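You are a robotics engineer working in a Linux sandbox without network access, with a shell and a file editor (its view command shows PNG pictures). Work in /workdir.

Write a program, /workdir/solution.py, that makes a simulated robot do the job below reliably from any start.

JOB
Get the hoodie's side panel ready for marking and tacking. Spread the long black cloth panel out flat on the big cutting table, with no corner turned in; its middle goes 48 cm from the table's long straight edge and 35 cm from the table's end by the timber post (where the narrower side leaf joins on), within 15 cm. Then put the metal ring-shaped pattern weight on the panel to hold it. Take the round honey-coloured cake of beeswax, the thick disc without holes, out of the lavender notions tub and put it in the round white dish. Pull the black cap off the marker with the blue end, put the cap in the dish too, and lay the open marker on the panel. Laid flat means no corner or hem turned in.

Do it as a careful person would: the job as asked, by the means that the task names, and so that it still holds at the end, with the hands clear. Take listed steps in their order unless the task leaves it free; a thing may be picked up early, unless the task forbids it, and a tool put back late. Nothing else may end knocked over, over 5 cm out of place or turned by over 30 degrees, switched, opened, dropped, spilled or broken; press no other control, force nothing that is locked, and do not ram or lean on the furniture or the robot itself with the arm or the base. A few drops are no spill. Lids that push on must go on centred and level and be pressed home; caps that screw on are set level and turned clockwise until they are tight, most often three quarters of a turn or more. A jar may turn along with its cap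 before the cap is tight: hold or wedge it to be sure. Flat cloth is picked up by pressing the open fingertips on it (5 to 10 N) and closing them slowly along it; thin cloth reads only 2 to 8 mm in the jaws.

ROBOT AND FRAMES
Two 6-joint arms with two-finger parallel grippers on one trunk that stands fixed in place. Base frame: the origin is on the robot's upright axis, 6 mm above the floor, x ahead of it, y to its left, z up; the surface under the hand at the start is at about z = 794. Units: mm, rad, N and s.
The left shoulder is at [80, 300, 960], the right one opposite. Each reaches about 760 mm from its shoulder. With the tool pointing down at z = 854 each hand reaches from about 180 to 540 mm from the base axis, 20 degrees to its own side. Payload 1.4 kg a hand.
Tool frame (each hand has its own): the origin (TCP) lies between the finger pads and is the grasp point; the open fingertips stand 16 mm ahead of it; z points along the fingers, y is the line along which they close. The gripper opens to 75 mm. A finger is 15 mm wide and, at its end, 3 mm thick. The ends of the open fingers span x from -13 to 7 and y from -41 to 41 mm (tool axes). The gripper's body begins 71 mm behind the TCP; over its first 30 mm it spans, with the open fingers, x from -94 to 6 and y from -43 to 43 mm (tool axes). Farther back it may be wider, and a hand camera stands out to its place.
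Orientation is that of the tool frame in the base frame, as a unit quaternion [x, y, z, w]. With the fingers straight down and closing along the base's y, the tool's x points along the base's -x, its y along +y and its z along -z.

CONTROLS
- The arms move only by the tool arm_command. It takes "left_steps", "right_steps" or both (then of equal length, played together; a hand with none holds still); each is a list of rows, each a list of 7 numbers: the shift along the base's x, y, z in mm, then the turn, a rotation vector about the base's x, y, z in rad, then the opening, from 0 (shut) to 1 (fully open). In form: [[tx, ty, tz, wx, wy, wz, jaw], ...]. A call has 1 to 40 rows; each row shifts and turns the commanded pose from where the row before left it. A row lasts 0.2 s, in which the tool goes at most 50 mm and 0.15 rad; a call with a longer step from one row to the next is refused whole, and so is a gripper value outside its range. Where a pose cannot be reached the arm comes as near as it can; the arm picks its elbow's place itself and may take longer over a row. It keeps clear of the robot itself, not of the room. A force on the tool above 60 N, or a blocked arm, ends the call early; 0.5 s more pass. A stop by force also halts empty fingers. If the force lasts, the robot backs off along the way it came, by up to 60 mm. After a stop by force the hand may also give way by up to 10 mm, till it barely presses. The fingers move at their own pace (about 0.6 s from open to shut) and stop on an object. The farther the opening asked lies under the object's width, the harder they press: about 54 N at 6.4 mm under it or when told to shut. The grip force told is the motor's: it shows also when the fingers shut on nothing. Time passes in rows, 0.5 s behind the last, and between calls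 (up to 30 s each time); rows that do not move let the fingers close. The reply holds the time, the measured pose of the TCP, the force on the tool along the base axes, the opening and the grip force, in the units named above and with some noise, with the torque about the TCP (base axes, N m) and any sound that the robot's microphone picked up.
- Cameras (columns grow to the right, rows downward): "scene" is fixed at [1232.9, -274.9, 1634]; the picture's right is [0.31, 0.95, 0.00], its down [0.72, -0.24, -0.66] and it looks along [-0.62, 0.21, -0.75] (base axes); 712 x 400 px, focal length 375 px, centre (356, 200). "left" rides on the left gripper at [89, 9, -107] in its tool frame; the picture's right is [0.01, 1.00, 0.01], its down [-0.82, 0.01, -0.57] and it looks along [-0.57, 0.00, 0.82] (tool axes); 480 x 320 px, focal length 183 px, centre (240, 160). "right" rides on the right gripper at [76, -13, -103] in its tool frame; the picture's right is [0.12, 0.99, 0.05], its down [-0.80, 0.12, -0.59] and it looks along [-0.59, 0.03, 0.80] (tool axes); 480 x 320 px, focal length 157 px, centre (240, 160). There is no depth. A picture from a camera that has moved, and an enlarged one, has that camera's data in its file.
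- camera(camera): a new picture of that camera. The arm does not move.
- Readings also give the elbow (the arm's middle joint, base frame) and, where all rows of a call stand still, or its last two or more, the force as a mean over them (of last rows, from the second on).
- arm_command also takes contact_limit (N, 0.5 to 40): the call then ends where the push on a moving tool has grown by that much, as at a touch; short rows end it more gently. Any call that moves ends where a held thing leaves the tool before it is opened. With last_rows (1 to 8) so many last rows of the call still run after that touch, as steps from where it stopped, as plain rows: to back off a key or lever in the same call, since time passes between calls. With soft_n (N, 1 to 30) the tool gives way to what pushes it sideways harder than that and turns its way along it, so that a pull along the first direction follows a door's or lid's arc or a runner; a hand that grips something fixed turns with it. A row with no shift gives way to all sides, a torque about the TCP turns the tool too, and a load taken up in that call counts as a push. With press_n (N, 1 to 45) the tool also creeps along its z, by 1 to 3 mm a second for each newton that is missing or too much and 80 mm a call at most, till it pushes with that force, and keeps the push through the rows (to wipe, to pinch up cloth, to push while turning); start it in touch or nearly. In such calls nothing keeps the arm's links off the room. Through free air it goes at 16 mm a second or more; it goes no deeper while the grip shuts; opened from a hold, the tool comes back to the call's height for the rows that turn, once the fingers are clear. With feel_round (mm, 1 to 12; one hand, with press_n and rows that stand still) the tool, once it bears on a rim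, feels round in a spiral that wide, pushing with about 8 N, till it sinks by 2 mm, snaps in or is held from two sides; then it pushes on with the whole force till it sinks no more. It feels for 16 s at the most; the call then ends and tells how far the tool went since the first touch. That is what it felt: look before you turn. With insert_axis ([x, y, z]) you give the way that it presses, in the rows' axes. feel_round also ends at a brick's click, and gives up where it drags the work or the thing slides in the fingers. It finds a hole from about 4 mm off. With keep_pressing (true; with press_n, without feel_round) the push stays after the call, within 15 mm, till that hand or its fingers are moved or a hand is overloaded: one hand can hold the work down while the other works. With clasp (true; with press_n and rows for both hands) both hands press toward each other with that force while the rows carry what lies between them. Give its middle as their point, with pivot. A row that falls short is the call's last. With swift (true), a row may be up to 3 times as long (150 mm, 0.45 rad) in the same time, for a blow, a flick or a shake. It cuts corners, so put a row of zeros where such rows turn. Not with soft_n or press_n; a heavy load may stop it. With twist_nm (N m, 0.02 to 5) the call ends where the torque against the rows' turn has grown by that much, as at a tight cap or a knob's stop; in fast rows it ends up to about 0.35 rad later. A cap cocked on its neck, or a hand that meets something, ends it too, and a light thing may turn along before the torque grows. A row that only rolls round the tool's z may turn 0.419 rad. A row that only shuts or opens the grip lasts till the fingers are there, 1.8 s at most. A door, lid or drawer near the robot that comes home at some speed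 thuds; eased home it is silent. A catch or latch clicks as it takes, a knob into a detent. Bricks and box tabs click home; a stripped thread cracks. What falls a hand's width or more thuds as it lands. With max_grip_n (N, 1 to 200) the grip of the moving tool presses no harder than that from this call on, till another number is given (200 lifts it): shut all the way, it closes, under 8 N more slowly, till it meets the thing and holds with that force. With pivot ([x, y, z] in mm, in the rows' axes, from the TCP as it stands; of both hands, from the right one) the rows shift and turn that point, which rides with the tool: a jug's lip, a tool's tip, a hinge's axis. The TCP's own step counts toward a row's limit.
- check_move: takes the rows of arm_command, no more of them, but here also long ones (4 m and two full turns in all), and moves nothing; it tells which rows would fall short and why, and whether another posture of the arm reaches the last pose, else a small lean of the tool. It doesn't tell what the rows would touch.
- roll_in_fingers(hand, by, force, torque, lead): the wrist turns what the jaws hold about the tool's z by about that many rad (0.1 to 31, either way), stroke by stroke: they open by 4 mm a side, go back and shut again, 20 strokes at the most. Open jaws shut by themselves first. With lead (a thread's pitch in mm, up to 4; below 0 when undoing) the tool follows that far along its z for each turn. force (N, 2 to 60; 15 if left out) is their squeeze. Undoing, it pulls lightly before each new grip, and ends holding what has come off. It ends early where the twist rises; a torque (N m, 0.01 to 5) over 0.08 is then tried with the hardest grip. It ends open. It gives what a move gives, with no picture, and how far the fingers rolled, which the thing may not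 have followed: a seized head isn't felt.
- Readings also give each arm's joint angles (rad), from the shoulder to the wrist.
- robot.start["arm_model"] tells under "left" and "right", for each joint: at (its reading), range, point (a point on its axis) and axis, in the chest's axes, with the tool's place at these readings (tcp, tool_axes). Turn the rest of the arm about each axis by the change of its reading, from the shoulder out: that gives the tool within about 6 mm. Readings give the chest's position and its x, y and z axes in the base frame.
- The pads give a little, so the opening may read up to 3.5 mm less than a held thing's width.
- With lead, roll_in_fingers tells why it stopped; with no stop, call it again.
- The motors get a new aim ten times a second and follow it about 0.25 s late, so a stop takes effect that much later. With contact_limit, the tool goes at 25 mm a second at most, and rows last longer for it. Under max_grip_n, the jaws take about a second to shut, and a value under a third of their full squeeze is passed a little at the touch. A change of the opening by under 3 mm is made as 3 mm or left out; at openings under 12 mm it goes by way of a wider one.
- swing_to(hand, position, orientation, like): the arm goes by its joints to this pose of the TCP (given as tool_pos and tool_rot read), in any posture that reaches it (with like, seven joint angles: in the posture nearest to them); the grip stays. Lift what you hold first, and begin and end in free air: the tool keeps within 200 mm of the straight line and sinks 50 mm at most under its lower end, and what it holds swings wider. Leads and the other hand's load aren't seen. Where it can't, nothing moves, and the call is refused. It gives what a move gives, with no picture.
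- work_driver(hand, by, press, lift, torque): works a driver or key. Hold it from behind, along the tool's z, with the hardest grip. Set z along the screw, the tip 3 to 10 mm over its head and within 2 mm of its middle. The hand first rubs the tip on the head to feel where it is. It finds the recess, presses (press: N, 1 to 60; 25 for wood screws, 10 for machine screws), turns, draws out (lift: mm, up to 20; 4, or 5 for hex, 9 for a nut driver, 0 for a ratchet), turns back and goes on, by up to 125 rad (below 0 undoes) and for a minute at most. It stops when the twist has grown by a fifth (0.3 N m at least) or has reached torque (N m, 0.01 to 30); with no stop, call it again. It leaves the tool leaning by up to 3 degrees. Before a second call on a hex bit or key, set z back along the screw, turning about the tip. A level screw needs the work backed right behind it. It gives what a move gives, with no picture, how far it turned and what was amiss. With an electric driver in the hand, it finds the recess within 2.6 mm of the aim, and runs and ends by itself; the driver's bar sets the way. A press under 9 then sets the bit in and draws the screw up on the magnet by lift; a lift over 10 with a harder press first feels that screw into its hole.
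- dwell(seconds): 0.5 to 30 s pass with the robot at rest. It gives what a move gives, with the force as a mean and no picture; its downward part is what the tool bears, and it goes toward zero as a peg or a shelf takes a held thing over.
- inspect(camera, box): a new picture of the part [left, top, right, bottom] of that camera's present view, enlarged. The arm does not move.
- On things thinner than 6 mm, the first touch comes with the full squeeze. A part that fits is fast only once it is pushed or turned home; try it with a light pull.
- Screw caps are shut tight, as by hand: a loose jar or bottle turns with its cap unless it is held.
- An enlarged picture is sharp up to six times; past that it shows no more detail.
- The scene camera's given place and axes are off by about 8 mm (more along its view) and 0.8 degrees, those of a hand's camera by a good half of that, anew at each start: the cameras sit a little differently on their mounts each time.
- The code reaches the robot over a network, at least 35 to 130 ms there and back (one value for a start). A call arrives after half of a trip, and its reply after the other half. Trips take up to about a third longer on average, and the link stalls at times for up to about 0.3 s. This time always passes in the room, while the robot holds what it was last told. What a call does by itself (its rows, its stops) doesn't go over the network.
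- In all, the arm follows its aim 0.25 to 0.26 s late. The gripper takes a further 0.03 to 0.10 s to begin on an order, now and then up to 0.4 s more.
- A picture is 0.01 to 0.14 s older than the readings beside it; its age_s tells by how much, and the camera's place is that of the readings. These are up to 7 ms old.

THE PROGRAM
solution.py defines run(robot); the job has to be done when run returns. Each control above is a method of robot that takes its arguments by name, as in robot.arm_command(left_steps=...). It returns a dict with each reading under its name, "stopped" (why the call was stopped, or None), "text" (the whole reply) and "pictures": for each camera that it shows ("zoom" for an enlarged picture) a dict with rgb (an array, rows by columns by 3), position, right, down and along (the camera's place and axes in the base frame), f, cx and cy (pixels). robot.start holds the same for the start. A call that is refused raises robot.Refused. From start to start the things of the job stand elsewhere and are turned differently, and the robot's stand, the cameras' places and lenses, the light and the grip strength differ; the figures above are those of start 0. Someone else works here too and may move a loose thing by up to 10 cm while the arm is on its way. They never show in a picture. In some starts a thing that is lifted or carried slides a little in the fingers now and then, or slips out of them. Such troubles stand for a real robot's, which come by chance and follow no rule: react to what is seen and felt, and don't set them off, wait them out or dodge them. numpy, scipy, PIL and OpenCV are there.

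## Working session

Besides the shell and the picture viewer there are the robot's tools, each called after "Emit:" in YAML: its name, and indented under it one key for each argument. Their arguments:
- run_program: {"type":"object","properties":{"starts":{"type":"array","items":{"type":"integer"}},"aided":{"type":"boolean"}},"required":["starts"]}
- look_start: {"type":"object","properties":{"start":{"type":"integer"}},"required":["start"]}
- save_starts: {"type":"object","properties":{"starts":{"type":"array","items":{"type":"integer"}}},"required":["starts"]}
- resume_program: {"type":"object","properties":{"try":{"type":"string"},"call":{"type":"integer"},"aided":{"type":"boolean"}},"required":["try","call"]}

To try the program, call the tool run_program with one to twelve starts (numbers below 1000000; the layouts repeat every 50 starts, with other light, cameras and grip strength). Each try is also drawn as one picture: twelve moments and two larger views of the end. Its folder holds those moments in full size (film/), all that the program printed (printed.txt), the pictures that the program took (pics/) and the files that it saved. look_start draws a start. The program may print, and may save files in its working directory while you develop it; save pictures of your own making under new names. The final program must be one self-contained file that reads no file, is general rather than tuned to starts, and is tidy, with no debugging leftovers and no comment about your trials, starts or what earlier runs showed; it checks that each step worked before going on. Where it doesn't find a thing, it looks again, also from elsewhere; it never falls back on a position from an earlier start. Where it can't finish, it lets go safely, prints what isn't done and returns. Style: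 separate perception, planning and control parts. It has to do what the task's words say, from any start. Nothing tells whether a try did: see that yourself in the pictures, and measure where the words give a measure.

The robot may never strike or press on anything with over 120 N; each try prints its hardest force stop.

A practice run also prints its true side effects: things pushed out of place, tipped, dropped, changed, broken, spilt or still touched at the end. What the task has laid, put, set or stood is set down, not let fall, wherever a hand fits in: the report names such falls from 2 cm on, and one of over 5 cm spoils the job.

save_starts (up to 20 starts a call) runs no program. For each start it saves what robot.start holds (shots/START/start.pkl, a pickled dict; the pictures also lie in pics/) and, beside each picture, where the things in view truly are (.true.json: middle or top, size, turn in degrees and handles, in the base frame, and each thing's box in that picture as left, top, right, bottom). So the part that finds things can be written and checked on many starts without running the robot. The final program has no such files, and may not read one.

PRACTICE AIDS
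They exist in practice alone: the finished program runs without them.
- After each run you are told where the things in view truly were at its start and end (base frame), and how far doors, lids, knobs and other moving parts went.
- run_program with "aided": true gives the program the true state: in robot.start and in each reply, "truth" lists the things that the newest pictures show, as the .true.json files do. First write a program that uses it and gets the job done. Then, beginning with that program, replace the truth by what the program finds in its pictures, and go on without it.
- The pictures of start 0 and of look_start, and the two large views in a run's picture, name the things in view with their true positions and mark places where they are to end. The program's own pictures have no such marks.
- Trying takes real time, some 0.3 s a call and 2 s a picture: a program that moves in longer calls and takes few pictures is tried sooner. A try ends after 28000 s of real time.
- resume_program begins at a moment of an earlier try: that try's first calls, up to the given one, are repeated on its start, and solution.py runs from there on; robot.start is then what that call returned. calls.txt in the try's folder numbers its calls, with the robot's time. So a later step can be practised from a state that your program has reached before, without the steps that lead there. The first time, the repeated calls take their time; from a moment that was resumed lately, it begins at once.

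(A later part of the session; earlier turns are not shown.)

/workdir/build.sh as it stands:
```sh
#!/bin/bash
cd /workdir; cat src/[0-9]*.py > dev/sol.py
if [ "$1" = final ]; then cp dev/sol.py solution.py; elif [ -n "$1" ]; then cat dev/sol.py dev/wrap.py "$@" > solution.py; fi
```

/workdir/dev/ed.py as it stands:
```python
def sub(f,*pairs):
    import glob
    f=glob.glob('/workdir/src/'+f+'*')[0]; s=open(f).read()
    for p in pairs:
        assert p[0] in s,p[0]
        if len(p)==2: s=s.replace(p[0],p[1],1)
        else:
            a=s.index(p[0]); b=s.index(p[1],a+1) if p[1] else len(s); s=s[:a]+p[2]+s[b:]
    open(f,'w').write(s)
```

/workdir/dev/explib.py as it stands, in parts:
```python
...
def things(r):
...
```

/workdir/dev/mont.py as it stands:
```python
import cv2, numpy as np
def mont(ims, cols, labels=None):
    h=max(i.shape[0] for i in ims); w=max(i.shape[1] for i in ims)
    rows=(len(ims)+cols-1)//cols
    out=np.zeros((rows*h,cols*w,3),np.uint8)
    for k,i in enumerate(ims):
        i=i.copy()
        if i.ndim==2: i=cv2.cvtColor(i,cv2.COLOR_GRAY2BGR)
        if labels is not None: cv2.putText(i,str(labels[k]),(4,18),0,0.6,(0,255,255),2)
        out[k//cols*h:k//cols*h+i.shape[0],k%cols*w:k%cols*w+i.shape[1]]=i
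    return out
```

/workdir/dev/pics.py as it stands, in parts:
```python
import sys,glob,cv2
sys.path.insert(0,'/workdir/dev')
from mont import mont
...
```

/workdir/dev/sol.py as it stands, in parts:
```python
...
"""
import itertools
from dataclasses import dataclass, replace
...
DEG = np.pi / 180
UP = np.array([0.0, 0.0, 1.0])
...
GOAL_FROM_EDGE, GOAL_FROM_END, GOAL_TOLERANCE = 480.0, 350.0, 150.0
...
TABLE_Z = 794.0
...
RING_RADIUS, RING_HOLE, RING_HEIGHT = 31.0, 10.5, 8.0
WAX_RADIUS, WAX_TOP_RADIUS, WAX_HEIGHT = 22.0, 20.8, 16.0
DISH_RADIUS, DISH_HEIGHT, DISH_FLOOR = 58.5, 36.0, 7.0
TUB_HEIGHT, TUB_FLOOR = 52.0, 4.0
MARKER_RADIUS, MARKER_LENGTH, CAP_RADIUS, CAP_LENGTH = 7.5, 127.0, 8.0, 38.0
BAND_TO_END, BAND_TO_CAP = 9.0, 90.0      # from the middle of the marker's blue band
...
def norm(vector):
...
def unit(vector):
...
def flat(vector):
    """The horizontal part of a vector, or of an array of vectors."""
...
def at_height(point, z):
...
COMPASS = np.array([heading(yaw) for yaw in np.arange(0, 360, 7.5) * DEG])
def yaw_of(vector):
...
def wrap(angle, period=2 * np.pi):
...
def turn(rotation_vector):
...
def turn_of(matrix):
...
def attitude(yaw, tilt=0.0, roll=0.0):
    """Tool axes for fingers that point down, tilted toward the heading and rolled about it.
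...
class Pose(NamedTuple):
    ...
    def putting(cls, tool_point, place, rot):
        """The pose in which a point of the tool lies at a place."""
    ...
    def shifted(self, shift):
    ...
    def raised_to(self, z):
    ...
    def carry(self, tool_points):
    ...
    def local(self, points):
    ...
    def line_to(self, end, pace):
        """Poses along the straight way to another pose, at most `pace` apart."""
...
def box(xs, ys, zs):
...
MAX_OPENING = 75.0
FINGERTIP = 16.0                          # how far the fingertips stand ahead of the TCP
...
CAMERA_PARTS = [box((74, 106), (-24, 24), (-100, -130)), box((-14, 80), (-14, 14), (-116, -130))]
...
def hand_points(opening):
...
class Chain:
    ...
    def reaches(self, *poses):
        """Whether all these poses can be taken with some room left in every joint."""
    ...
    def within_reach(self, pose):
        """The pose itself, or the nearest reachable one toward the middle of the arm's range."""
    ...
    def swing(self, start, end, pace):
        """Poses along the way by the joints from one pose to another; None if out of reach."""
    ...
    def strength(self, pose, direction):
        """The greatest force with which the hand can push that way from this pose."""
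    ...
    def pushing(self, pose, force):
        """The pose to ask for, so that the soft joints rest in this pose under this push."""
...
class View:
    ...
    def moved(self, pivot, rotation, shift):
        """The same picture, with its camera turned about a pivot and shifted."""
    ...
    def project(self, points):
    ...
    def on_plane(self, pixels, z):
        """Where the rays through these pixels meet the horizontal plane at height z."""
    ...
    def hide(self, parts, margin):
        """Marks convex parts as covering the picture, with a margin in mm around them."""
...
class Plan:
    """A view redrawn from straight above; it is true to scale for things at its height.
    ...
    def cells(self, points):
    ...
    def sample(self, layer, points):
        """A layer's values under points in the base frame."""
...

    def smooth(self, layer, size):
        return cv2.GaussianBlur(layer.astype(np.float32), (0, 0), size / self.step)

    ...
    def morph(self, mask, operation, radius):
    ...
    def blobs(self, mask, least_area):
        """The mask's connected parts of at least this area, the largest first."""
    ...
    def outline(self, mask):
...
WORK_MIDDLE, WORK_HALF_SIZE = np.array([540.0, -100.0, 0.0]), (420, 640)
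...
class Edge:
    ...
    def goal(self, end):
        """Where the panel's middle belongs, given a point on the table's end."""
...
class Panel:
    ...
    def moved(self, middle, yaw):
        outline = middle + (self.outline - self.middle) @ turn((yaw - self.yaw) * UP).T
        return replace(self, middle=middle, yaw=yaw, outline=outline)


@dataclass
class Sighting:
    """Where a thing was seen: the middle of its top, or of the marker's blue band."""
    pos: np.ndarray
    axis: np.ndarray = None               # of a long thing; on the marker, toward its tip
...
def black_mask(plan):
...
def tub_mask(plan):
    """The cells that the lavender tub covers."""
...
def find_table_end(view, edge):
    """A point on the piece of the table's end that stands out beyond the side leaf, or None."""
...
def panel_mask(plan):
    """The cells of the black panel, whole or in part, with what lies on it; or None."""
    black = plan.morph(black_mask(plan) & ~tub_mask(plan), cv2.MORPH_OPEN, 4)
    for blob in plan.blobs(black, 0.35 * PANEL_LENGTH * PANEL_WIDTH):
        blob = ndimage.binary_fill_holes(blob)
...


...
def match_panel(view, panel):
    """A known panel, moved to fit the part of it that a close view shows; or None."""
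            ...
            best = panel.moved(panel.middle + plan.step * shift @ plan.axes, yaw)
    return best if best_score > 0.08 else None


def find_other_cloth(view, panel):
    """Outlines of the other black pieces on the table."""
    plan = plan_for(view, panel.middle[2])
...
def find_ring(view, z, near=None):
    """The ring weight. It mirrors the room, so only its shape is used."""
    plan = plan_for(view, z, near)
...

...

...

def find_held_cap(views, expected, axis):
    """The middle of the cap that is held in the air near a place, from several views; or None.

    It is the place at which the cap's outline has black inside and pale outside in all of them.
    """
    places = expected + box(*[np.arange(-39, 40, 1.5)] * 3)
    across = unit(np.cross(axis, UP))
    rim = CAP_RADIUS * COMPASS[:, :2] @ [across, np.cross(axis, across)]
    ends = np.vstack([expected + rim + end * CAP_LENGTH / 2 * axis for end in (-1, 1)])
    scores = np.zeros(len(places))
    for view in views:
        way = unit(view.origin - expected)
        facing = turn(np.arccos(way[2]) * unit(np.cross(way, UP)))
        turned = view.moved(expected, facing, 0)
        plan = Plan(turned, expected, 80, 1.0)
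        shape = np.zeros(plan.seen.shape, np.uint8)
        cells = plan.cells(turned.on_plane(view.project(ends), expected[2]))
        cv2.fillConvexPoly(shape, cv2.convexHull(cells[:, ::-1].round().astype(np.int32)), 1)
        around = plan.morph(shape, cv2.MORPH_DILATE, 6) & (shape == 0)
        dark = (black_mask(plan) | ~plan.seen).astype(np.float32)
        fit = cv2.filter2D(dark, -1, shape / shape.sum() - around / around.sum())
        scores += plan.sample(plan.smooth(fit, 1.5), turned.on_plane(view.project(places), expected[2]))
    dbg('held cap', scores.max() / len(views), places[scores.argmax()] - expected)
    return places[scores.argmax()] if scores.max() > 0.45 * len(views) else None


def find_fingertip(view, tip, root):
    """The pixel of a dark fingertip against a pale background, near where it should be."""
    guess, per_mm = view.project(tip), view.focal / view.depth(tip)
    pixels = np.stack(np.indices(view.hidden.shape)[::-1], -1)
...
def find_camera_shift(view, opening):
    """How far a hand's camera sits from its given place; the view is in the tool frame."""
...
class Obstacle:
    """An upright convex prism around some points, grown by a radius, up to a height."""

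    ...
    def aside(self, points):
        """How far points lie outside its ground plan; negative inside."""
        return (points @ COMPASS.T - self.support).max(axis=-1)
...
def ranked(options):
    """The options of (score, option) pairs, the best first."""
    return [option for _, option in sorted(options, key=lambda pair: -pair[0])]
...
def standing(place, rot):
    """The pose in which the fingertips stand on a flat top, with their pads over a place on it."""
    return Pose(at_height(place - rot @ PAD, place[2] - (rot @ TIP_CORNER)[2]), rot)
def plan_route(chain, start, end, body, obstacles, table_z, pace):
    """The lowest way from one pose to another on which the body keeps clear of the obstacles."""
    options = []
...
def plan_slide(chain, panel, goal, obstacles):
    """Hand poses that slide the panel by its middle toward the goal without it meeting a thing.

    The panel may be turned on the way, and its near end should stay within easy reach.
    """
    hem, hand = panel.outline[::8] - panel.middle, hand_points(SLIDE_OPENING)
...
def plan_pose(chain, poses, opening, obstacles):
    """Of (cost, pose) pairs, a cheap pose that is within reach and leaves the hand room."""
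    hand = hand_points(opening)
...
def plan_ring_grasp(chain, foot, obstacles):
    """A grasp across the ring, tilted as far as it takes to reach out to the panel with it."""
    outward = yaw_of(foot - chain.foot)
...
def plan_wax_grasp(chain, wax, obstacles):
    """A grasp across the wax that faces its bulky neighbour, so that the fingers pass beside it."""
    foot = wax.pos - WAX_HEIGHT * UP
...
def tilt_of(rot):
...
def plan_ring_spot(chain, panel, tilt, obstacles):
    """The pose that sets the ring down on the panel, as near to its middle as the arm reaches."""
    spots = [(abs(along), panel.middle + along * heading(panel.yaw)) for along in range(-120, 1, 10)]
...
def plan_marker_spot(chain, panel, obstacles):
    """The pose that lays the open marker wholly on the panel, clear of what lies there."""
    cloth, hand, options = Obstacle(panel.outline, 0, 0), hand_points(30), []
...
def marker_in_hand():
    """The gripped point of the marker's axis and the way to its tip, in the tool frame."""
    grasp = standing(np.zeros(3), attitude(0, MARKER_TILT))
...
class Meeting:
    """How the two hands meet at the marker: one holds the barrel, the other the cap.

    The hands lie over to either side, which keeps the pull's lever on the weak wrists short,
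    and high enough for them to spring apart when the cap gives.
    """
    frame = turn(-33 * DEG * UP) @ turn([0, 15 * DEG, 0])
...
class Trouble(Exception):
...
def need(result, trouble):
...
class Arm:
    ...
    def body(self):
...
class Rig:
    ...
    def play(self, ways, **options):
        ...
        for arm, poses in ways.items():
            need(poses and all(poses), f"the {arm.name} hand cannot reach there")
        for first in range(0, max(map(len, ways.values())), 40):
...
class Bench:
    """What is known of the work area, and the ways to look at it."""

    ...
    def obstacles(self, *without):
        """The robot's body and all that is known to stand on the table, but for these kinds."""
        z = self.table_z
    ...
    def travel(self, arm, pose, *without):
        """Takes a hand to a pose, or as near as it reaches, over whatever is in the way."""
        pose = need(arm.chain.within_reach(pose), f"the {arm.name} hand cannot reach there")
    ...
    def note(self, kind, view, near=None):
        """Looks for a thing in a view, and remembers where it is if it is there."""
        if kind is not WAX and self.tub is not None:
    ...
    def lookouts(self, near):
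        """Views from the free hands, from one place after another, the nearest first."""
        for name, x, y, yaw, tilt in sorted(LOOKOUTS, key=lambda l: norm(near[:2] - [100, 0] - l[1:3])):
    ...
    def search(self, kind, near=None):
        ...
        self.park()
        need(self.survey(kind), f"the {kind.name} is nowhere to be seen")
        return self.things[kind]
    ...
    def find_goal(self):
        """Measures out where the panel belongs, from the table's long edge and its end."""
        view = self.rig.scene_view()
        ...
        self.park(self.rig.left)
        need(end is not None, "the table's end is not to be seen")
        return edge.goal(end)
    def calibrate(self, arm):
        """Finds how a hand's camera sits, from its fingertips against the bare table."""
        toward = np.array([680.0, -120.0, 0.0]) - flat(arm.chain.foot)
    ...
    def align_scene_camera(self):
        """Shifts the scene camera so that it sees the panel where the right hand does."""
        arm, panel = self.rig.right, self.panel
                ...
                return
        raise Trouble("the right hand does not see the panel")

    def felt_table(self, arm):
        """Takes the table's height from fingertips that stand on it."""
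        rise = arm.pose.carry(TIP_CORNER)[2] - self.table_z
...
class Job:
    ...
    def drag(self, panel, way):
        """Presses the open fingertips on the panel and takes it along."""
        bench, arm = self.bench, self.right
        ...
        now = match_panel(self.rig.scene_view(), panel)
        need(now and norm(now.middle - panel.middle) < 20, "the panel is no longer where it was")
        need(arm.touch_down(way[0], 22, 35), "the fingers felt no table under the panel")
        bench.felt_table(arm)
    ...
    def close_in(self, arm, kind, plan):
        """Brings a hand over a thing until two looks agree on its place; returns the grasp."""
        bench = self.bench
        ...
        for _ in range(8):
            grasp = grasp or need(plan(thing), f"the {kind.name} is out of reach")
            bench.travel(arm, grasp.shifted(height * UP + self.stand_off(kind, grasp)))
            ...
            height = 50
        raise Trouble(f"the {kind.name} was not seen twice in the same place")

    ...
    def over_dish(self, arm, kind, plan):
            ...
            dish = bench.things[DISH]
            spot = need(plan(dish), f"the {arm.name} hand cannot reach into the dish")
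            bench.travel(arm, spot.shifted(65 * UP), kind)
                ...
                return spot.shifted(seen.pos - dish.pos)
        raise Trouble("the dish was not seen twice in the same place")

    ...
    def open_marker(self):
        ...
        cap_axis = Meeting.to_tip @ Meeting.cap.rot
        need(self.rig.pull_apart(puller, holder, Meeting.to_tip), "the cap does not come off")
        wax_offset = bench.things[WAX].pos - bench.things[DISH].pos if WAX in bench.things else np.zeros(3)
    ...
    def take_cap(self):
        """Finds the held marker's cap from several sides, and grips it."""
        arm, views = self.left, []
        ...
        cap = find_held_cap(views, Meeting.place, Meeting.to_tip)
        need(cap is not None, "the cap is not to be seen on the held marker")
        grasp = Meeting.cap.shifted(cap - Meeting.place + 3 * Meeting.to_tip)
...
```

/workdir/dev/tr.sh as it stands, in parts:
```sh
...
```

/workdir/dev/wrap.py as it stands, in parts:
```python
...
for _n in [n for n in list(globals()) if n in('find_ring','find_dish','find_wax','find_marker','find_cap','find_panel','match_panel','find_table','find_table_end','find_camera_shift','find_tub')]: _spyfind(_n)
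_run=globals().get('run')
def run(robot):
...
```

```bash
cd /workdir && python3 - <<'E'
import sys; sys.path.insert(0,'dev')
from util import *
D=[]
for s in range(40):
    T=truth(s); g=T.get('left end of the cutting table')
    if g is None: continue
    p=np.array(g.get('top') or g['centre']); a=np.radians(g['yaw']+90); R=np.array([[np.cos(a),np.sin(a)],[-np.sin(a),np.cos(a)]])
    D.append((np.hypot(p[0]-60,p[1]+300),s,*p[:2],g['yaw']+90,*(R@-p[:2])))
D=np.array(sorted(D)); print(D[:,0].round()); print(D[-5:].round()); print(D.min(0).round(),D.max(0).round())
E
dev/tr.sh 16 24 0 52 | grep -E "find_|match_|push" | cut -c1-120
```

```text
[618. 619. 626. 635. 638. 638. 644. 647. 648. 648. 650. 654. 656. 666. 672. 673. 678. 679. 679. 682. 683. 683. 684. 688. 695. 697. 700. 704. 709. 710. 711. 711. 713. 713. 715. 717. 720. 725. 726.
 742.]
[[ 717.   11.  771. -210.    7. -740.  302.]
 [ 720.   10.  779. -269.   -1. -784.  255.]
 [ 725.   21.  760. -111.    4. -750.  164.]
 [ 726.   25.  765. -125.    6. -748.  204.]
 [ 742.   24.  770.  -84.    7. -754.  177.]]
[ 618.    0.  672. -331.   -7. -787.   48.] [ 742.   39.  779.  -84.    7. -680.  315.]
[5] find_tub [477.2 221.4 846.]
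[6] find_panel (array([530.3, -371.1, 795.]), 5, 352, 38972)
[8] find_camera_shift None
[10] find_camera_shift None
[12] find_camera_shift None
[14] find_camera_shift [-0.1 3.3 4.1]
[17] find_camera_shift [-2.4 0.1 -6.9]
[19] match_panel (array([557.8, -361.5, 795.]), 3, 352, 38972)
[20] match_panel (array([534.3, -370.7, 795.]), 5, 352, 38972)
[22] find_panel (array([553.8, -361.9, 795.]), 5, 352, 38948)
[23] find_table_end [809.8 275.6 794.]
[24] find_panel (array([553.6, -361.9, 795.]), 5, 352, 38956)
[25] find_tub [500.1 233.5 846.]
[26] find_ring ([495.4, -197.4, 802.])
[26] find_dish ([485.5, -23. , 830.])
[26] find_marker ([441.2, -234. , 806.]), axis=array([-1. , -0.1, 0.]), capped=np.True_)
[28] match_panel (array([555.4, -357.8, 795.]), 3, 352, 38956)
[35] t=49 r n=4 [553.2 -356.4 822.3] lag [31.9 -4.1 30.1] [-1.3 -8.1 -1.] o 66.0 push<drag<spread_panel
[37] t=58 r n=41 [653.1 -141.1 822.6] lag [26.1 -0.7 43.] [1.8 -6.8 -0.4] o 65.8 push<drag<spread_panel
[41] find_panel (array([658.3, -140.7, 807.9]), 65, 351, 38716)
[42] find_tub [501.7 232.8 858.9]
[43] find_ring ([495.5, -197.4, 814.9])
[45] find_ring ([493.8, -188. , 813.3])
[47] find_ring ([492.3, -188.5, 813.])
```

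```bash
cd /workdir && cp -r src src_v1 && cat > /tmp/e.py <<'E'
import sys; sys.path.insert(0,'/workdir/dev')
from ed import sub
sub('30',('def find_held_cap','def find_fingertip','''def find_held_cap(views, expected, axis):
    """The middle of the cap on a marker that is held in the air near a place, or None.

    It is the place at which all the views show a black cap on a white barrel, of which one or
    the other stands out from whatever lies behind.
    """
    places = expected + box(*[np.arange(-45, 46, 1.5)] * 3)
    across = unit(np.cross(axis, UP))
    rim = expected + CAP_RADIUS * COMPASS[:, :2] @ [across, np.cross(axis, across)]
    scores = np.zeros(len(places))
    for view in views:
        way = unit(view.origin - expected)
        facing = view.moved(expected, turn(np.arccos(way[2]) * unit(np.cross(way, UP))), 0)
        plan = Plan(facing, expected, 90, 1.0)
        cap, barrel = (plan.fill(facing.on_plane(view.project(np.vstack(
            [rim + end * CAP_LENGTH * axis for end in ends])), expected[2]))
            for ends in ((0.5, -0.5), (-0.5, -1.5)))
        marker = cap | barrel
        around_cap, around_barrel = (plan.morph(part, cv2.MORPH_DILATE, 6) & ~marker
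                                     for part in (cap, barrel))
        pattern = sum(weight * part / max(part.sum(), 1) for weight, part in (
            (1, cap), (-0.7, around_cap), (-1, marker & ~cap), (0.7, around_barrel)))
        fit = plan.smooth(cv2.filter2D(black_mask(plan).astype(np.float32), -1, pattern), 1.5)
        scores += plan.sample(fit, facing.on_plane(view.project(places), expected[2]))
    dbg('held cap', scores.max() / len(views), places[scores.argmax()] - expected)
    return places[scores.argmax()] if scores.max() > 0.45 * len(views) else None


'''),
('''    black = plan.morph(black_mask(plan) & ~tub_mask(plan), cv2.MORPH_OPEN, 4)
    for blob in plan.blobs(black, 0.35''','''    black = plan.morph(black_mask(plan) & ~tub_mask(plan), cv2.MORPH_OPEN, 4)
    for blob in plan.blobs(plan.morph(black, cv2.MORPH_CLOSE, 13), 0.35'''),
('''    return best



''','''    return best


'''),
('''        return replace(self, middle=middle, yaw=yaw, outline=outline)
''','''        return replace(self, middle=middle, yaw=yaw, outline=outline)

    def shortfall(self, spread):
        """For each way of the compass, how far its hem falls short of the spread panel's."""
        spread = spread.moved(self.middle, self.yaw)
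        return (spread.outline @ COMPASS.T).max(axis=0) - (self.outline @ COMPASS.T).max(axis=0)
'''))
sub('20',('''    def smooth(self''','''    def fill(self, points):
        """The cells within the convex outline of points in the base frame."""
        mask = np.zeros(self.seen.shape, np.uint8)
        corners = self.cells(points)[:, ::-1].round().astype(np.int32)
        return cv2.fillConvexPoly(mask, cv2.convexHull(corners), 1) > 0

    def smooth(self'''))
E
python3 /tmp/e.py
cat > src/40_plan.py <<'E'


# ======================================================================================
# Planning
# ======================================================================================

TIP_CORNER = np.array([6.0, 0.0, FINGERTIP])      # where tilted fingers touch a flat top
PAD = np.array([1.0, 0.0, 12.0])                  # the part of the pads that takes low things
CAP_IN_HAND = np.array([-7.0, 0.0, 6.0])          # the cap's middle, when it is pulled off
SLIDE_OPENING, SLIDE_TILT, SLIDE_REACH = 66.0, 36 * DEG, 622.0
WAX_OPENING, WAX_TILT = 54.0, 30 * DEG
MARKER_OPENING, MARKER_TILT, BAND_TO_GRIP = 46.0, 10 * DEG, 20.0
CAP_OPENING, CAP_TILT = 52.0, 45 * DEG


class Obstacle:
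    """An upright convex prism around some points, grown by a radius, up to a height."""

    def __init__(self, points, radius=0.0, top=0.0):
        self.support = (np.atleast_2d(points) @ COMPASS.T).max(axis=0) + radius
        self.top = top

    def aside(self, points):
        """How far points lie outside its ground plan; negative inside."""
        return (points @ COMPASS.T - self.support).max(axis=-1)

    def gap(self, points):
        low = points[points[:, 2] < self.top + 40]
        return np.maximum(self.aside(low), low[:, 2] - self.top).min(initial=40.0)


SHOULDER_BAR = Obstacle(box((-40, 125), (-390, 390), (0,)), 0, 905)


def clearance(points, obstacles):
    return min((obstacle.gap(points) for obstacle in obstacles), default=40.0)


def room_beside(points, obstacles):
    return min(obstacle.aside(points).min() for obstacle in obstacles)


def ranked(options):
    """The options of (score, option) pairs, the best first."""
    return [option for _, option in sorted(options, key=lambda pair: -pair[0])]


def best_of(options):
    return next(iter(ranked(options)), None)


def standing(place, rot):
    """The pose in which the fingertips stand on a flat top, with their pads over a place on it."""
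    return Pose(at_height(place - rot @ PAD, place[2] - (rot @ TIP_CORNER)[2]), rot)


def plan_route(chain, start, end, body, obstacles, table_z, pace):
    """The lowest way from one pose to another on which the body keeps clear of the obstacles."""
    options = []
    for lift in (40, 55, 75, 100, 125, 150, 175):
        up, over = (chain.within_reach(pose.raised_to(table_z + lift)) for pose in (start, end))
        if up is None or over is None:
            continue
        across = chain.swing(up, over, pace)
        swept = np.vstack([pose.carry(body) for pose in across])
        gap = min(clearance(swept, obstacles), swept[:, 2].min() - table_z)
        options.append((gap, start.line_to(up, pace) + across + over.line_to(end, pace)))
        if gap > 18:
            break
    return best_of(options)


def plan_pose(chain, poses, opening, obstacles):
    """Of (cost, pose) pairs, a cheap pose that is within reach and leaves the hand room."""
    hand = hand_points(opening)
    return best_of((min(clearance(pose.carry(hand), obstacles), 25) - cost, pose)
                   for cost, pose in poses if chain.reaches(pose, pose.shifted(20 * UP)))


# ---- Moving the panel

def plan_slide(chain, panel, goal, obstacles):
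    """Hand poses that slide the panel by its middle toward the goal without it meeting a thing.

    The panel may be turned on the way, and its near end should stay within easy reach.
    """
    hem, hand = panel.outline[::8] - panel.middle, hand_points(SLIDE_OPENING)
    outward, distance = unit(flat(goal - chain.foot)), norm(flat(goal - chain.foot))
    options = []
    for reach, aside, twist in itertools.product(
            min(distance, SLIDE_REACH) + np.arange(-60, 21, 20), range(-50, 51, 25),
            np.arange(-30, 76, 15) * DEG):
        end = at_height(chain.foot + reach * outward + aside * np.cross(UP, outward),
                        panel.middle[2])
        miss, stretch = np.hypot(distance - reach, aside), max(reach - SLIDE_REACH, 0)
        rot = attitude(yaw_of(end - chain.foot), SLIDE_TILT + stretch / 5 * DEG)
        if miss > GOAL_TOLERANCE - 5 or not chain.reaches(standing(end, rot)):
            continue
        near_end = norm(flat(end - panel.length / 2 * heading(panel.yaw + twist) - chain.foot))
        hand_gap = clearance(standing(end, rot).carry(hand), obstacles)
        for turned_by in (0.1, 0.3, 0.6):
            stages = [(panel.middle + part * (end - panel.middle), twist * min(1, part / turned_by))
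                      for part in np.linspace(0, 1, 21)]
            swept = np.vstack([middle + hem @ turn(angle * UP).T for middle, angle in stages[1:]])
            cloth_gap = room_beside(swept, obstacles)
            score = (min(cloth_gap, hand_gap + 10, 32) + 3 * min(cloth_gap - 10, 0)
                     - (miss / 50) ** 3 - 0.15 * max(near_end - 450, 0) - 0.2 * stretch
                     - 2 * abs(twist) + turned_by)
            options.append((score, [standing(middle, turn((angle - twist) * UP) @ rot)
                                    for middle, angle in stages]))
    return next((way for way in ranked(options) if chain.reaches(*way)), None)


def plan_smoothing(chain, panel, spread):
    """Hand poses that draw out the part of the hem that falls short the most, if within reach."""
    shortfall, options = panel.shortfall(spread), []
    for outward, short, opposite in zip(COMPASS, shortfall, np.roll(shortfall, len(COMPASS) // 2)):
        reach = panel.outline @ outward
        hem = panel.outline[reach > reach.max() - 15].mean(axis=0)
        start = hem + 25 * unit(panel.middle - hem)
        rot = attitude(yaw_of(start - chain.foot), SLIDE_TILT)
        way = [standing(start + pull * outward, rot)
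               for pull in np.linspace(0, short + max(opposite, 0) + 10, 8)]
        options.append((short + 0.5 * opposite, way))
    return next((way for way in ranked(options) if chain.reaches(*way)), None)


# ---- Grasps

def plan_ring_grasp(chain, ring, obstacles):
    """A grasp across the ring, tilted as far as it takes to reach out to the panel with it."""
    foot = ring.pos - RING_HEIGHT * UP
    outward = yaw_of(foot - chain.foot)
    poses = ((4 * abs(yaw) - 30 * tilt, standing(foot, attitude(outward + yaw, tilt)))
             for yaw in np.arange(-90, 91, 10) * DEG for tilt in degrees(34, 28, 20, 10))
    return plan_pose(chain, poses, MAX_OPENING, obstacles)


def plan_wax_grasp(chain, wax, obstacles):
    """A grasp across the wax that faces its bulky neighbour, so that the fingers pass beside it."""
    foot = wax.pos - WAX_HEIGHT * UP
    outside = [obstacle for obstacle in obstacles if obstacle.aside(foot) > 0]
    if wax.axis is None or outside == obstacles:
        outward = yaw_of(foot - chain.foot)
        yaws = [(4 * abs(off), outward + off) for off in np.arange(-90, 91, 10) * DEG]
    else:
        yaws = [(30 * abs(off), yaw_of(wax.axis) + off) for off in degrees(0, 5, -5, 10, -10)]
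    poses = ((cost + 30 * abs(tilt - WAX_TILT), standing(foot, attitude(yaw, tilt)))
             for cost, yaw in yaws for tilt in WAX_TILT + degrees(0, 3, 6, -8))
    return plan_pose(chain, poses, WAX_OPENING, outside)


def plan_marker_grasp(chain, marker, obstacles):
    """The grasp for working with the marker: by its blue end, with the tip under the camera."""
    foot = marker.pos + BAND_TO_GRIP * marker.axis - BAND_HEIGHT * UP
    poses = ((100 * abs(off), standing(foot, attitude(yaw_of(-marker.axis) + off, MARKER_TILT)))
             for off in degrees(0, 10, -10))
    return plan_pose(chain, poses, MARKER_OPENING, obstacles)


def marker_in_hand():
    """The gripped point of the marker's axis and the way to its tip, in the tool frame."""
    grasp = standing(np.zeros(3), attitude(0, MARKER_TILT))
    return grasp.local(MARKER_RADIUS * UP), -grasp.rot[0]


def plan_rod_grasp(chain, foot, axis, obstacles):
    """Any grasp across a lying rod. If it is a little askew, the fingers straighten it."""
    poses = ((40 * abs(off) + 10 * tilt, standing(foot, attitude(yaw_of(way * axis) + off, tilt)))
             for way in (1, -1) for off in degrees(0, 15, -15, 30, -30) for tilt in degrees(22, 35))
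    return plan_pose(chain, poses, MARKER_OPENING, obstacles)


def plan_any_marker_grasp(chain, marker, obstacles):
    middle = marker.pos + (MARKER_LENGTH / 2 - BAND_TO_END) * marker.axis
    return plan_rod_grasp(chain, middle - BAND_HEIGHT * UP, marker.axis, obstacles)


def plan_cap_grasp(chain, cap, obstacles):
    return plan_rod_grasp(chain, cap.pos - CAP_RADIUS * UP, cap.axis, obstacles)


class Meeting:
    """How the two hands meet at the marker: one holds the barrel, the other the cap.

    The hands lie over to either side, which keeps the pull's lever on the weak wrists short,
    and high enough for them to spring apart when the cap gives.
    """
    place = np.array([390.0, -180.0, 935.0])
    level = turn(-30 * DEG * UP)
    axes = level @ turn([0, 15 * DEG, 0])
    to_tip = -axes[:, 0]
    cap = Pose.putting(CAP_IN_HAND, place, axes @ attitude(0, CAP_TILT, -52 * DEG))
    barrel = Pose.putting(marker_in_hand()[0],
                          place - (BAND_TO_CAP + CAP_LENGTH / 2 - BAND_TO_GRIP) * to_tip,
                          axes @ attitude(0, MARKER_TILT, 61 * DEG))
    camera_places = place + np.array([[-120, 95, 90], [-105, 55, 130], [-115, 5, 125]]) @ level.T
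    looking = axes @ attitude(0, CAP_TILT - 6 * DEG, -52 * DEG)


# ---- Places to set things down

def plan_ring_spot(chain, panel, tilt, obstacles):
    """The pose that sets the ring down on the panel, as near to its middle as the arm reaches."""
    spots = [(back, panel.middle - back * heading(panel.yaw)) for back in range(0, 121, 10)]
    poses = ((0.3 * back + 40 * more + 4 * abs(yaw),
              standing(spot, attitude(yaw_of(spot - chain.foot) + yaw, tilt + more)))
             for back, spot in spots for more in degrees(0, 3, 6) for yaw in degrees(0, 20, 40))
    return plan_pose(chain, poses, MAX_OPENING, obstacles)


def plan_wax_spot(chain, spot, tilt, obstacles):
    outward = yaw_of(spot - chain.foot)
    poses = ((4 * abs(yaw) + 60 * more, standing(spot, attitude(outward + yaw, tilt + more)))
             for yaw in np.arange(-60, 61, 10) * DEG for more in degrees(0, 4, 8))
    return plan_pose(chain, poses, WAX_OPENING, obstacles)


def plan_cap_spot(chain, dish, wax, cap, obstacles):
    """The pose that lays the cap into the dish beside the wax; `cap` is its axis in the hand."""
    hand, options = hand_points(30), []
    outward, table_z = yaw_of(dish - chain.foot), dish[2] - DISH_HEIGHT
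    for side, yaw, tilt, roll in itertools.product(COMPASS[::3], np.arange(-30, 76, 15) * DEG,
                                                   np.arange(20, 46, 5) * DEG, degrees(0, -15, -30)):
        spot, rot = dish + 29 * side - 14 * UP, attitude(outward + yaw, tilt, roll)
        axis = rot @ unit(cap[-1] - cap[0])
        score = (min(norm(flat(spot - wax)), 38) - 8 * abs(axis @ side) - 25 * abs(axis[2])
                 - 8 * abs(roll))
        options.append((score, Pose.putting(cap.mean(axis=0), spot, rot)))
    return next((pose for pose in ranked(options) if chain.reaches(pose, pose.shifted(35 * UP))
                 and clearance(pose.carry(hand), obstacles) > 15
                 and pose.carry(CAMERA_PARTS[0])[:, 2].min() > table_z + 18), None)


def plan_marker_spot(chain, panel, obstacles):
    """The pose that lays the open marker wholly on the panel, clear of what lies there."""
    cloth, hand, options = Obstacle(panel.outline), hand_points(30), []
    stretch = BAND_TO_END + BAND_TO_GRIP - np.linspace(0, MARKER_LENGTH, 9)
    grip = marker_in_hand()[0]
    for along, across, yaw in itertools.product(range(-130, 100, 10), range(-40, 41, 10),
                                                panel.yaw + np.arange(-70, 71, 10) * DEG):
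        spot = panel.middle + turn(panel.yaw * UP) @ [along, across, MARKER_RADIUS]
        points = spot + np.outer(stretch, heading(yaw))
        margin, gap = -cloth.aside(points).max(), room_beside(points, obstacles) - MARKER_RADIUS
        if margin > -10 and gap > 5:
            options += [(min(margin, 30) + min(gap, 22) - 25 * abs(roll) - 70 * more,
                         (spot, yaw, MARKER_TILT + more, roll))
                        for roll in np.arange(-30, 31, 10) * DEG for more in degrees(0, 4, 8)]
    poses = (Pose.putting(grip, spot, attitude(*angles)) for spot, *angles in ranked(options))
    return next((pose for pose in poses if chain.reaches(pose, pose.shifted(20 * UP))
                 and clearance(pose.carry(hand), obstacles) > 6), None)


def plan_spare_spot(chain, spine, tilt, handy_for, edge, obstacles):
    """The pose that sets a held thing down on the bare table, where it is handy for an arm.

    `spine` is the thing's middle line in the tool frame; it should end up pointing to that arm.
    """
    hand, options = hand_points(MAX_OPENING), []
    for x, y, yaw in itertools.product(range(250, 520, 30), range(-520, 40, 30),
                                       np.arange(-110, 111, 20) * DEG):
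        spot = np.array([x, y, edge.point[2]])
        pose = standing(spot, attitude(yaw_of(spot - chain.foot) + yaw, tilt))
        points, to_arm = pose.carry(spine), flat(handy_for.foot - spot)
        room = min(room_beside(points, obstacles), ((points - edge.point) @ edge.inward).min())
        options.append((min(room, 75) + 0.2 * (points[-1] - points[0]) @ unit(to_arm)
                        - 0.1 * abs(norm(to_arm) - 330), pose))
    return next((pose for pose in ranked(options) if chain.reaches(pose, pose.shifted(30 * UP))
                 and clearance(pose.carry(hand), obstacles) > 10), None)
E
cat > /tmp/e.py <<'E'
import sys; sys.path.insert(0,'/workdir/dev')
from ed import sub
sub('10',('''def heading(yaw):''','''def degrees(*angles):
    return np.array(angles, float) * DEG


def heading(yaw):'''),('''class Pose(''','''def tilt_of(rot):
    return float(np.arccos(-rot[2, 2]))


class Pose('''),('''BAND_TO_END, BAND_TO_CAP = 9.0, 90.0      # from the middle of the marker's blue band
''','''BAND_TO_END, BAND_TO_CAP = 9.0, 90.0      # from the middle of the marker's blue band
BAND_HEIGHT = 12.0                        # of what shows of that band, over the table
'''))
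sub('50',('class Arm:','''class Load(NamedTuple):
    """What a hand holds."""
    kind: "Kind"
    spine: np.ndarray                     # points of its middle line, in the tool frame
    tilt: float                           # of the hand, when the thing lies level


class Arm:'''),
('''        self.held_width = None
        self.load = np.zeros((0, 3))      # points of the held thing, in the tool frame
''','''        self.load = None
        self.camera = self.pose.local(np.array(start["pictures"][name]["position"]))
'''),
('''        return np.vstack([hand, self.load]) if self.held_width else hand
''','''        if not self.load:
            return hand
        girth = self.load.kind.radius * COMPASS[::6] @ attitude(0, self.load.tilt)
        return np.vstack([hand, *(point + girth for point in self.load.spine)])

    def holds(self, kind):
        return bool(self.load) and self.load.kind is kind
'''),
('    def open_to','class Rig','''    def open_to(self, opening):
        self.jaw, self.load = min(opening, MAX_OPENING), None
        self.play([self.aim])

    def grip(self, load):
        """Shuts the fingers on a thing; lets go again if they do not stop at its width."""
        before, width = self.jaw, 2 * load.kind.radius
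        self.jaw = 0.0
        self.play([self.aim] * 4, max_grip_n=load.kind.grip_force)
        shut = self.opening
        if not width - 5 < shut < width + 5:
            self.open_to(before)
            raise Trouble(f"the fingers shut to {shut:.0f} mm, which is not the {load.kind.name}")
        self.load = load


'''),
('''            for arm in self.arms:
                if arm.held_width and''','    def pull_apart','''            self.heard_pop |= "heard: pop" in self.readings["text"]
            self.check_loads()
            need(not cut_short, cut_short)

    def check_loads(self):
        empty = [arm for arm in self.arms if arm.load and arm.opening < 1.2 * arm.load.kind.radius]
        lost = " and the ".join(arm.load.kind.name for arm in empty)
        for arm in empty:
            arm.load = None
        need(not empty, f"the {lost} slipped out of the fingers")

    def rest(self):
        """Lets the arms and fingers come to rest."""
        self.readings = self.robot.dwell(seconds=1.5)
        self.check_loads()

'''),
('''        self.scene_shift = np.zeros(3)
''','''        self.scene_shift = np.zeros(3)
        self.heard_pop = False
'''),
('''> span + 50:
                return True
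''','''> span + 50:
                return True
'''))
E
python3 /tmp/e.py
cat > src/60_job.py <<'E'


# ======================================================================================
# The job
# ======================================================================================

class Kind(NamedTuple):
    """One of the things of the job: how it is found, its shape, and how it is gripped."""
    name: str
    find: Callable
    top: float                            # height over the table at which it is sighted
    radius: float                         # half its width between the fingers
    ends: tuple = None                    # of a long thing, along its axis from where it is sighted
    plan_grasp: Callable = None
    opening: float = MAX_OPENING
    grip_force: float = 50.0

    def spine(self, sighting):
        """Points along the thing's middle line."""
        if self.ends is None:
            return np.array([sighting.pos])
        return sighting.pos + np.outer(np.linspace(*self.ends, 7), sighting.axis)


DISH = Kind("dish", find_dish, DISH_HEIGHT, DISH_RADIUS)
RING = Kind("ring weight", find_ring, RING_HEIGHT, RING_RADIUS, None, plan_ring_grasp)
WAX = Kind("beeswax", find_wax, TUB_FLOOR + WAX_HEIGHT, WAX_RADIUS, None, plan_wax_grasp,
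           WAX_OPENING, 25.0)
MARKER = Kind("marker", find_marker, BAND_HEIGHT, MARKER_RADIUS,
              (-BAND_TO_END, MARKER_LENGTH - BAND_TO_END), plan_any_marker_grasp, MARKER_OPENING, 55.0)
CAP = Kind("cap", find_cap, CAP_RADIUS, CAP_RADIUS, (-15, 15), plan_cap_grasp, MARKER_OPENING, 45.0)

PARKING = {"left": Pose(np.array([250.0, 480, 1000]), attitude(30 * DEG, 10 * DEG)),
           "right": Pose(np.array([170.0, -600, 1000]), attitude(-40 * DEG, 10 * DEG))}
WAITING = Pose(np.array([470.0, -540, 0]), attitude(-25 * DEG, 15 * DEG))     # with a load
# Places from which the hands overlook the work area: hand, x, y, heading and tilt in degrees.
LOOKOUTS = (("right", 310, -300, 0, 3), ("right", 330, -110, 10, 5), ("right", 310, -480, 0, 3),
            ("right", 500, -330, 0, 15), ("right", 490, -170, 10, 15), ("left", 330, 90, -5, 5),
            ("left", 330, 250, 0, 3), ("right", 260, -200, -40, 0))
ATTEMPTS = 5


class Bench:
    """What is known of the work area, and the ways to look at it."""

    def __init__(self, rig):
        self.rig = rig
        self.table_z = TABLE_Z
        self.edge = self.panel = self.tub = None
        self.other_cloth = []
        self.things = {}

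    def obstacles(self, *without):
        """The robot's body and all that is known to stand on the table, but for these kinds."""
        z = self.table_z
        found = [SHOULDER_BAR, *(Obstacle(outline, 0, z + 10) for outline in self.other_cloth)]
        if self.tub is not None:
            found.append(Obstacle(self.tub, 0, z + (TUB_HEIGHT if WAX in without else 100)))
        return found + [Obstacle(kind.spine(thing), kind.radius, z + kind.top + 4)
                        for kind, thing in self.things.items() if kind not in without]

    def travel(self, arm, pose, *without):
        """Takes a hand to a pose, or as near as it reaches, over whatever is in the way."""
        pose = need(arm.chain.within_reach(pose), f"the {arm.name} hand cannot reach there")
        pace = 25.0 if arm.load else 45.0
        if norm(pose.pos - arm.pose.pos) < 60 and norm(turn_of(pose.rot @ arm.pose.rot.T)) < 0.3:
            arm.line(pose, pace)
        else:
            arm.play(plan_route(arm.chain, arm.aim, pose, arm.body(), self.obstacles(*without),
                                self.table_z, pace))

    def park(self, *arms):
        """Takes hands out of the way. A hand that holds something stays over the table."""
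        for arm in arms or self.rig.arms:
            pose = WAITING.raised_to(self.table_z + 45) if arm.load else PARKING[arm.name]
            if norm(arm.aim.pos - pose.pos) > 40 and not (arm.load and arm is self.rig.left):
                self.travel(arm, pose)

    def note(self, kind, view, near=None):
        """Looks for a thing in a view, and remembers where it is if it is there."""
        if kind is not WAX and self.tub is not None:
            view = replace(view, hidden=view.hidden.copy())
            view.hide([0.88 * self.tub + 0.12 * self.tub.mean(axis=0)], 0)
        thing = kind.find(view, self.table_z + kind.top, near)
        if thing:
            self.things[kind] = thing
        return thing

    def glance(self, kind):
        """Looks for a thing with the scene camera: where it was, then all over the table."""
        known = self.things.get(kind)
        middle = np.array([420.0, self.tub[:, 1].min() - 190, self.table_z])
        return (known and self.note(kind, self.rig.scene_view(known.pos, 130), known.pos)
                or self.note(kind, self.rig.scene_view(middle, 250)))

    def lookouts(self, near):
        """Views from the free hands, from one place after another, the nearest first."""
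        def distance(lookout):
            return norm(near[:2] - [100, 0] - lookout[1:3])

        for name, x, y, yaw, tilt in sorted(LOOKOUTS, key=distance):
            arm = getattr(self.rig, name)
            if not arm.load:
                self.park(self.rig.other(arm))
                self.travel(arm, Pose(np.array([x, y, self.table_z + 165]),
                                      attitude(*degrees(yaw, tilt))))
                yield self.rig.hand_view(arm)

    def search(self, kind, near):
        """Finds a thing anywhere in the work area with the hands' cameras."""
        self.things.pop(kind, None)
        for view in self.lookouts(near):
            if self.note(kind, view, near) or self.note(kind, view):
                return self.things[kind]
        self.park()
        return need(self.glance(kind) or self.note(kind, self.rig.scene_view()),
                    f"the {kind.name} is nowhere to be seen")

    def locate(self, kind):
        """Where a thing is now."""
        known = self.things.get(kind)
        usual = self.tub.mean(axis=0) - [0, 80, 0] if kind is WAX else WORK_MIDDLE
        return self.glance(kind) or self.search(kind, known.pos if known else usual)

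    def first_seen(self, find, near, name):
        """What a finder sees with the scene camera, or else with a hand's camera."""
        self.park()
        for view in itertools.chain([self.rig.scene_view()], self.lookouts(near)):
            found = find(view, self.table_z)
            if found is not None:
                return found, view
        raise Trouble(f"the {name} is nowhere to be seen")

    def see_panel(self):
        near = self.panel.middle if self.panel else WORK_MIDDLE
        self.panel, view = self.first_seen(find_panel, near, "panel")
        self.other_cloth = find_other_cloth(view, self.panel)
        return self.panel

    def see_furniture(self):
        self.tub, _ = self.first_seen(find_tub, WORK_MIDDLE, "tub")
        self.edge, _ = self.first_seen(find_long_edge, WORK_MIDDLE, "table's long edge")

    def find_goal(self):
        """Measures out where the panel belongs, from the table's long edge and its end."""
        self.see_furniture()
        arm, end = self.rig.left, find_table_end(self.rig.scene_view(), self.edge)
        for y in (150, 50, 250):
            if end is None:
                self.travel(arm, Pose(np.array([580, y, self.table_z + 200]), attitude(0, 38 * DEG)))
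                end = find_table_end(self.rig.hand_view(arm), self.edge)
        need(end is not None, "the table's end is not to be seen")
        return self.edge.goal(end)

    def calibrate(self, arm):
        """Finds how a hand's camera sits, from its fingertips against the bare table."""
        toward = np.array([680.0, -120.0, 0.0]) - flat(arm.chain.foot)
        arm.jaw = MAX_OPENING
        for yaw in yaw_of(toward) + degrees(0, -12, 12, -24, -40, -55):
            if arm.camera_shift is None:
                self.park(self.rig.other(arm))
                place = at_height(arm.chain.foot + 410 * heading(yaw), self.table_z + 160)
                self.travel(arm, Pose(place, attitude(yaw, 8 * DEG)))
                pos, rot = arm.pose
                view = self.rig.hand_view(arm).moved(pos, rot.T, -pos)
                arm.camera_shift = find_camera_shift(view, arm.opening)

    def align_scene_camera(self):
        """Shifts the scene camera so that it sees the panel where the right hand does."""
        arm, panel = self.rig.right, self.panel
        for back in (130, 170, 90):
            self.travel(arm, Pose(panel.middle - back * heading(panel.yaw) + 100 * UP,
                                  attitude(panel.yaw)))
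            by_hand = match_panel(self.rig.hand_view(arm), panel)
            by_scene = match_panel(self.rig.scene_view(), panel)
            if by_hand and by_scene:
                self.rig.scene_shift += flat(by_hand.middle - by_scene.middle)
                return
        raise Trouble("the right hand does not see the panel")

    def felt_table(self, arm):
        """Takes the table's height from fingertips that stand on it."""
        rise = arm.pose.carry(TIP_CORNER)[2] - self.table_z
        self.table_z += rise
        self.edge.point[2] += rise
        self.rig.scene_shift[2] += rise


class Handler:
    """Takes things up and sets them down."""

    def __init__(self, rig, bench):
        self.rig, self.bench = rig, bench

    def close_in(self, arm, kind, plan_grasp):
        """Brings a hand over a thing until two looks agree on its place; returns the grasp."""
        bench = self.bench
        thing, grasp, height = bench.things[kind], None, 80
        for _ in range(8):
            bench.park(self.rig.other(arm))
            grasp = grasp or need(plan_grasp(arm.chain, thing, bench.obstacles(kind)),
                                  f"the {kind.name} is out of the {arm.name} hand's reach")
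            stand_off = 20 * backward(grasp) if kind is WAX else 0
            bench.travel(arm, grasp.shifted(height * UP + stand_off))
            seen = bench.note(kind, self.rig.hand_view(arm), thing.pos)
            if not seen or norm(flat(seen.pos - thing.pos)) > 30:
                thing, grasp, height = seen or bench.search(kind, thing.pos), None, 80
                continue
            change, thing = seen.pos - thing.pos, seen
            grasp = (grasp.shifted(change) if thing.axis is None
                     else plan_grasp(arm.chain, thing, bench.obstacles(kind)))
            if height < 80 and norm(change) < 10 and grasp:
                return grasp
            height = 50
        raise Trouble(f"the {kind.name} was not seen twice in the same place")

    def take(self, arm, kind, plan_grasp):
        """Grips a thing where it lies, and lifts it."""
        if arm.load:
            self.put_aside(arm)
        arm.jaw = kind.opening
        grasp = self.close_in(arm, kind, plan_grasp)
        touched = arm.touch_down(grasp, kind.top + 4, 15)
        if kind is WAX:
            arm.open_to(2 * kind.radius + 2)          # slip in between it and its neighbours
            arm.sink(Pose(at_height(arm.pose.pos, grasp.pos[2]), grasp.rot), 10)
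        elif touched and arm is self.rig.right and abs(arm.pose.pos[2] - grasp.pos[2]) < 12:
            self.bench.felt_table(arm)
        arm.ease()
        arm.grip(Load(kind, grasp.local(kind.spine(self.bench.things[kind])), tilt_of(grasp.rot)))
        del self.bench.things[kind]
        arm.lift_off(14 if kind is WAX else 25)
        if kind is WAX:
            for back, up in ((12, 35), (20, 65)):
                arm.move(grasp.shifted(back * backward(grasp) + up * UP))

    def able(self, arms, kind, plan_grasp):
        """The first of these hands that can grasp a thing, or None."""
        thing, obstacles = self.bench.things[kind], self.bench.obstacles(kind)
        return next((arm for arm in arms if plan_grasp(arm.chain, thing, obstacles)), None)

    def fetch(self, kind, arms, plan_grasp=None):
        """Gets a thing into one of these hands; if it lies awkwardly, it is moved first."""
        plan_grasp = plan_grasp or kind.plan_grasp
        for _ in range(3):
            for arm in self.rig.arms:
                if arm.holds(kind) and arm in arms:
                    return arm
                if arm.holds(kind):
                    self.put_aside(arm)
            self.bench.locate(kind)
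            arm = self.able(arms, kind, plan_grasp)
            if arm:
                self.take(arm, kind, plan_grasp)
                return arm
            helper = need(self.able(self.rig.arms[::-1], kind, kind.plan_grasp),
                          f"the {kind.name} is out of reach")
            self.take(helper, kind, kind.plan_grasp)
            self.put_aside(helper)
        raise Trouble(f"the {kind.name} cannot be brought to hand")

    def set_down(self, arm, pose, late=25):
        """Lowers what a hand holds until it bears, at most `late` below the pose, and lets go."""
        kind, spine, _ = arm.load
        if arm.touch_down(pose, 10, late):
            arm.ease()
        points = arm.pose.carry(spine)
        arm.open_to(arm.opening + 10)
        axis = kind.ends and unit(flat(points[-1] - points[0]))
        self.bench.things[kind] = Sighting(points[0] - (kind.ends[0] * axis if kind.ends else 0), axis)
        arm.lift_off(45)

    def put_aside(self, arm):
        """Sets what a hand holds down on a bare spot of the table."""
        bench, (kind, spine, tilt) = self.bench, arm.load
        obstacles = bench.obstacles() + [Obstacle(bench.panel.outline, 0, bench.table_z)]
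        spot = need(plan_spare_spot(arm.chain, spine, tilt, self.rig.right.chain, bench.edge,
                                    obstacles), f"there is no bare spot for the {kind.name}")
        bench.park(self.rig.other(arm))
        bench.travel(arm, spot.shifted(35 * UP))
        self.set_down(arm, spot)
        bench.park(arm)

    def put_on_panel(self, arm, plan_spot):
        """Sets what a hand holds down on the panel, following the panel if that is moved."""
        bench = self.bench
        for _ in range(3):
            middle = at_height(bench.panel.middle, bench.table_z + 2)
            panel = bench.panel.moved(middle, bench.panel.yaw)
            spot = need(plan_spot(panel), f"the panel has no spot for the {arm.load.kind.name}")
            bench.travel(arm, spot.shifted(35 * UP))
            now = match_panel(self.rig.scene_view(), panel)
            if not now or norm(now.middle - panel.middle) < 12:
                break
            bench.panel = now
        self.set_down(arm, spot)

    def put_in_dish(self, arm, plan_spot, late):
        """Sets what a hand holds down in the dish, as the hand's own camera sees the dish."""
        bench = self.bench
        for _ in range(5):
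            dish = bench.things.get(DISH) or bench.locate(DISH)
            spot = need(plan_spot(dish), f"the {arm.name} hand cannot reach into the dish")
            bench.travel(arm, spot.shifted(65 * UP), arm.load.kind)
            seen = bench.note(DISH, self.rig.hand_view(arm), dish.pos)
            if not seen:
                bench.locate(DISH)
            elif norm(flat(seen.pos - dish.pos)) < 20:
                self.set_down(arm, spot.shifted(seen.pos - dish.pos), late)
                return
        raise Trouble("the dish was not seen twice in the same place")


class Job:
    """The steps of the job. Each one starts from the state of things and can be tried again."""

    def __init__(self, robot):
        self.rig = Rig(robot)
        self.left, self.right = self.rig.arms
        self.bench = Bench(self.rig)
        self.handler = Handler(self.rig, self.bench)
        self.goal = self.spread = None
        self.uncapped = False

    def steps(self):
        """Each step's name, what does it, and what tells that it is done."""
        return (("measuring out the panel's place", self.get_ready, lambda: self.goal is not None),
                ("spreading the panel", self.spread_panel, self.panel_is_spread),
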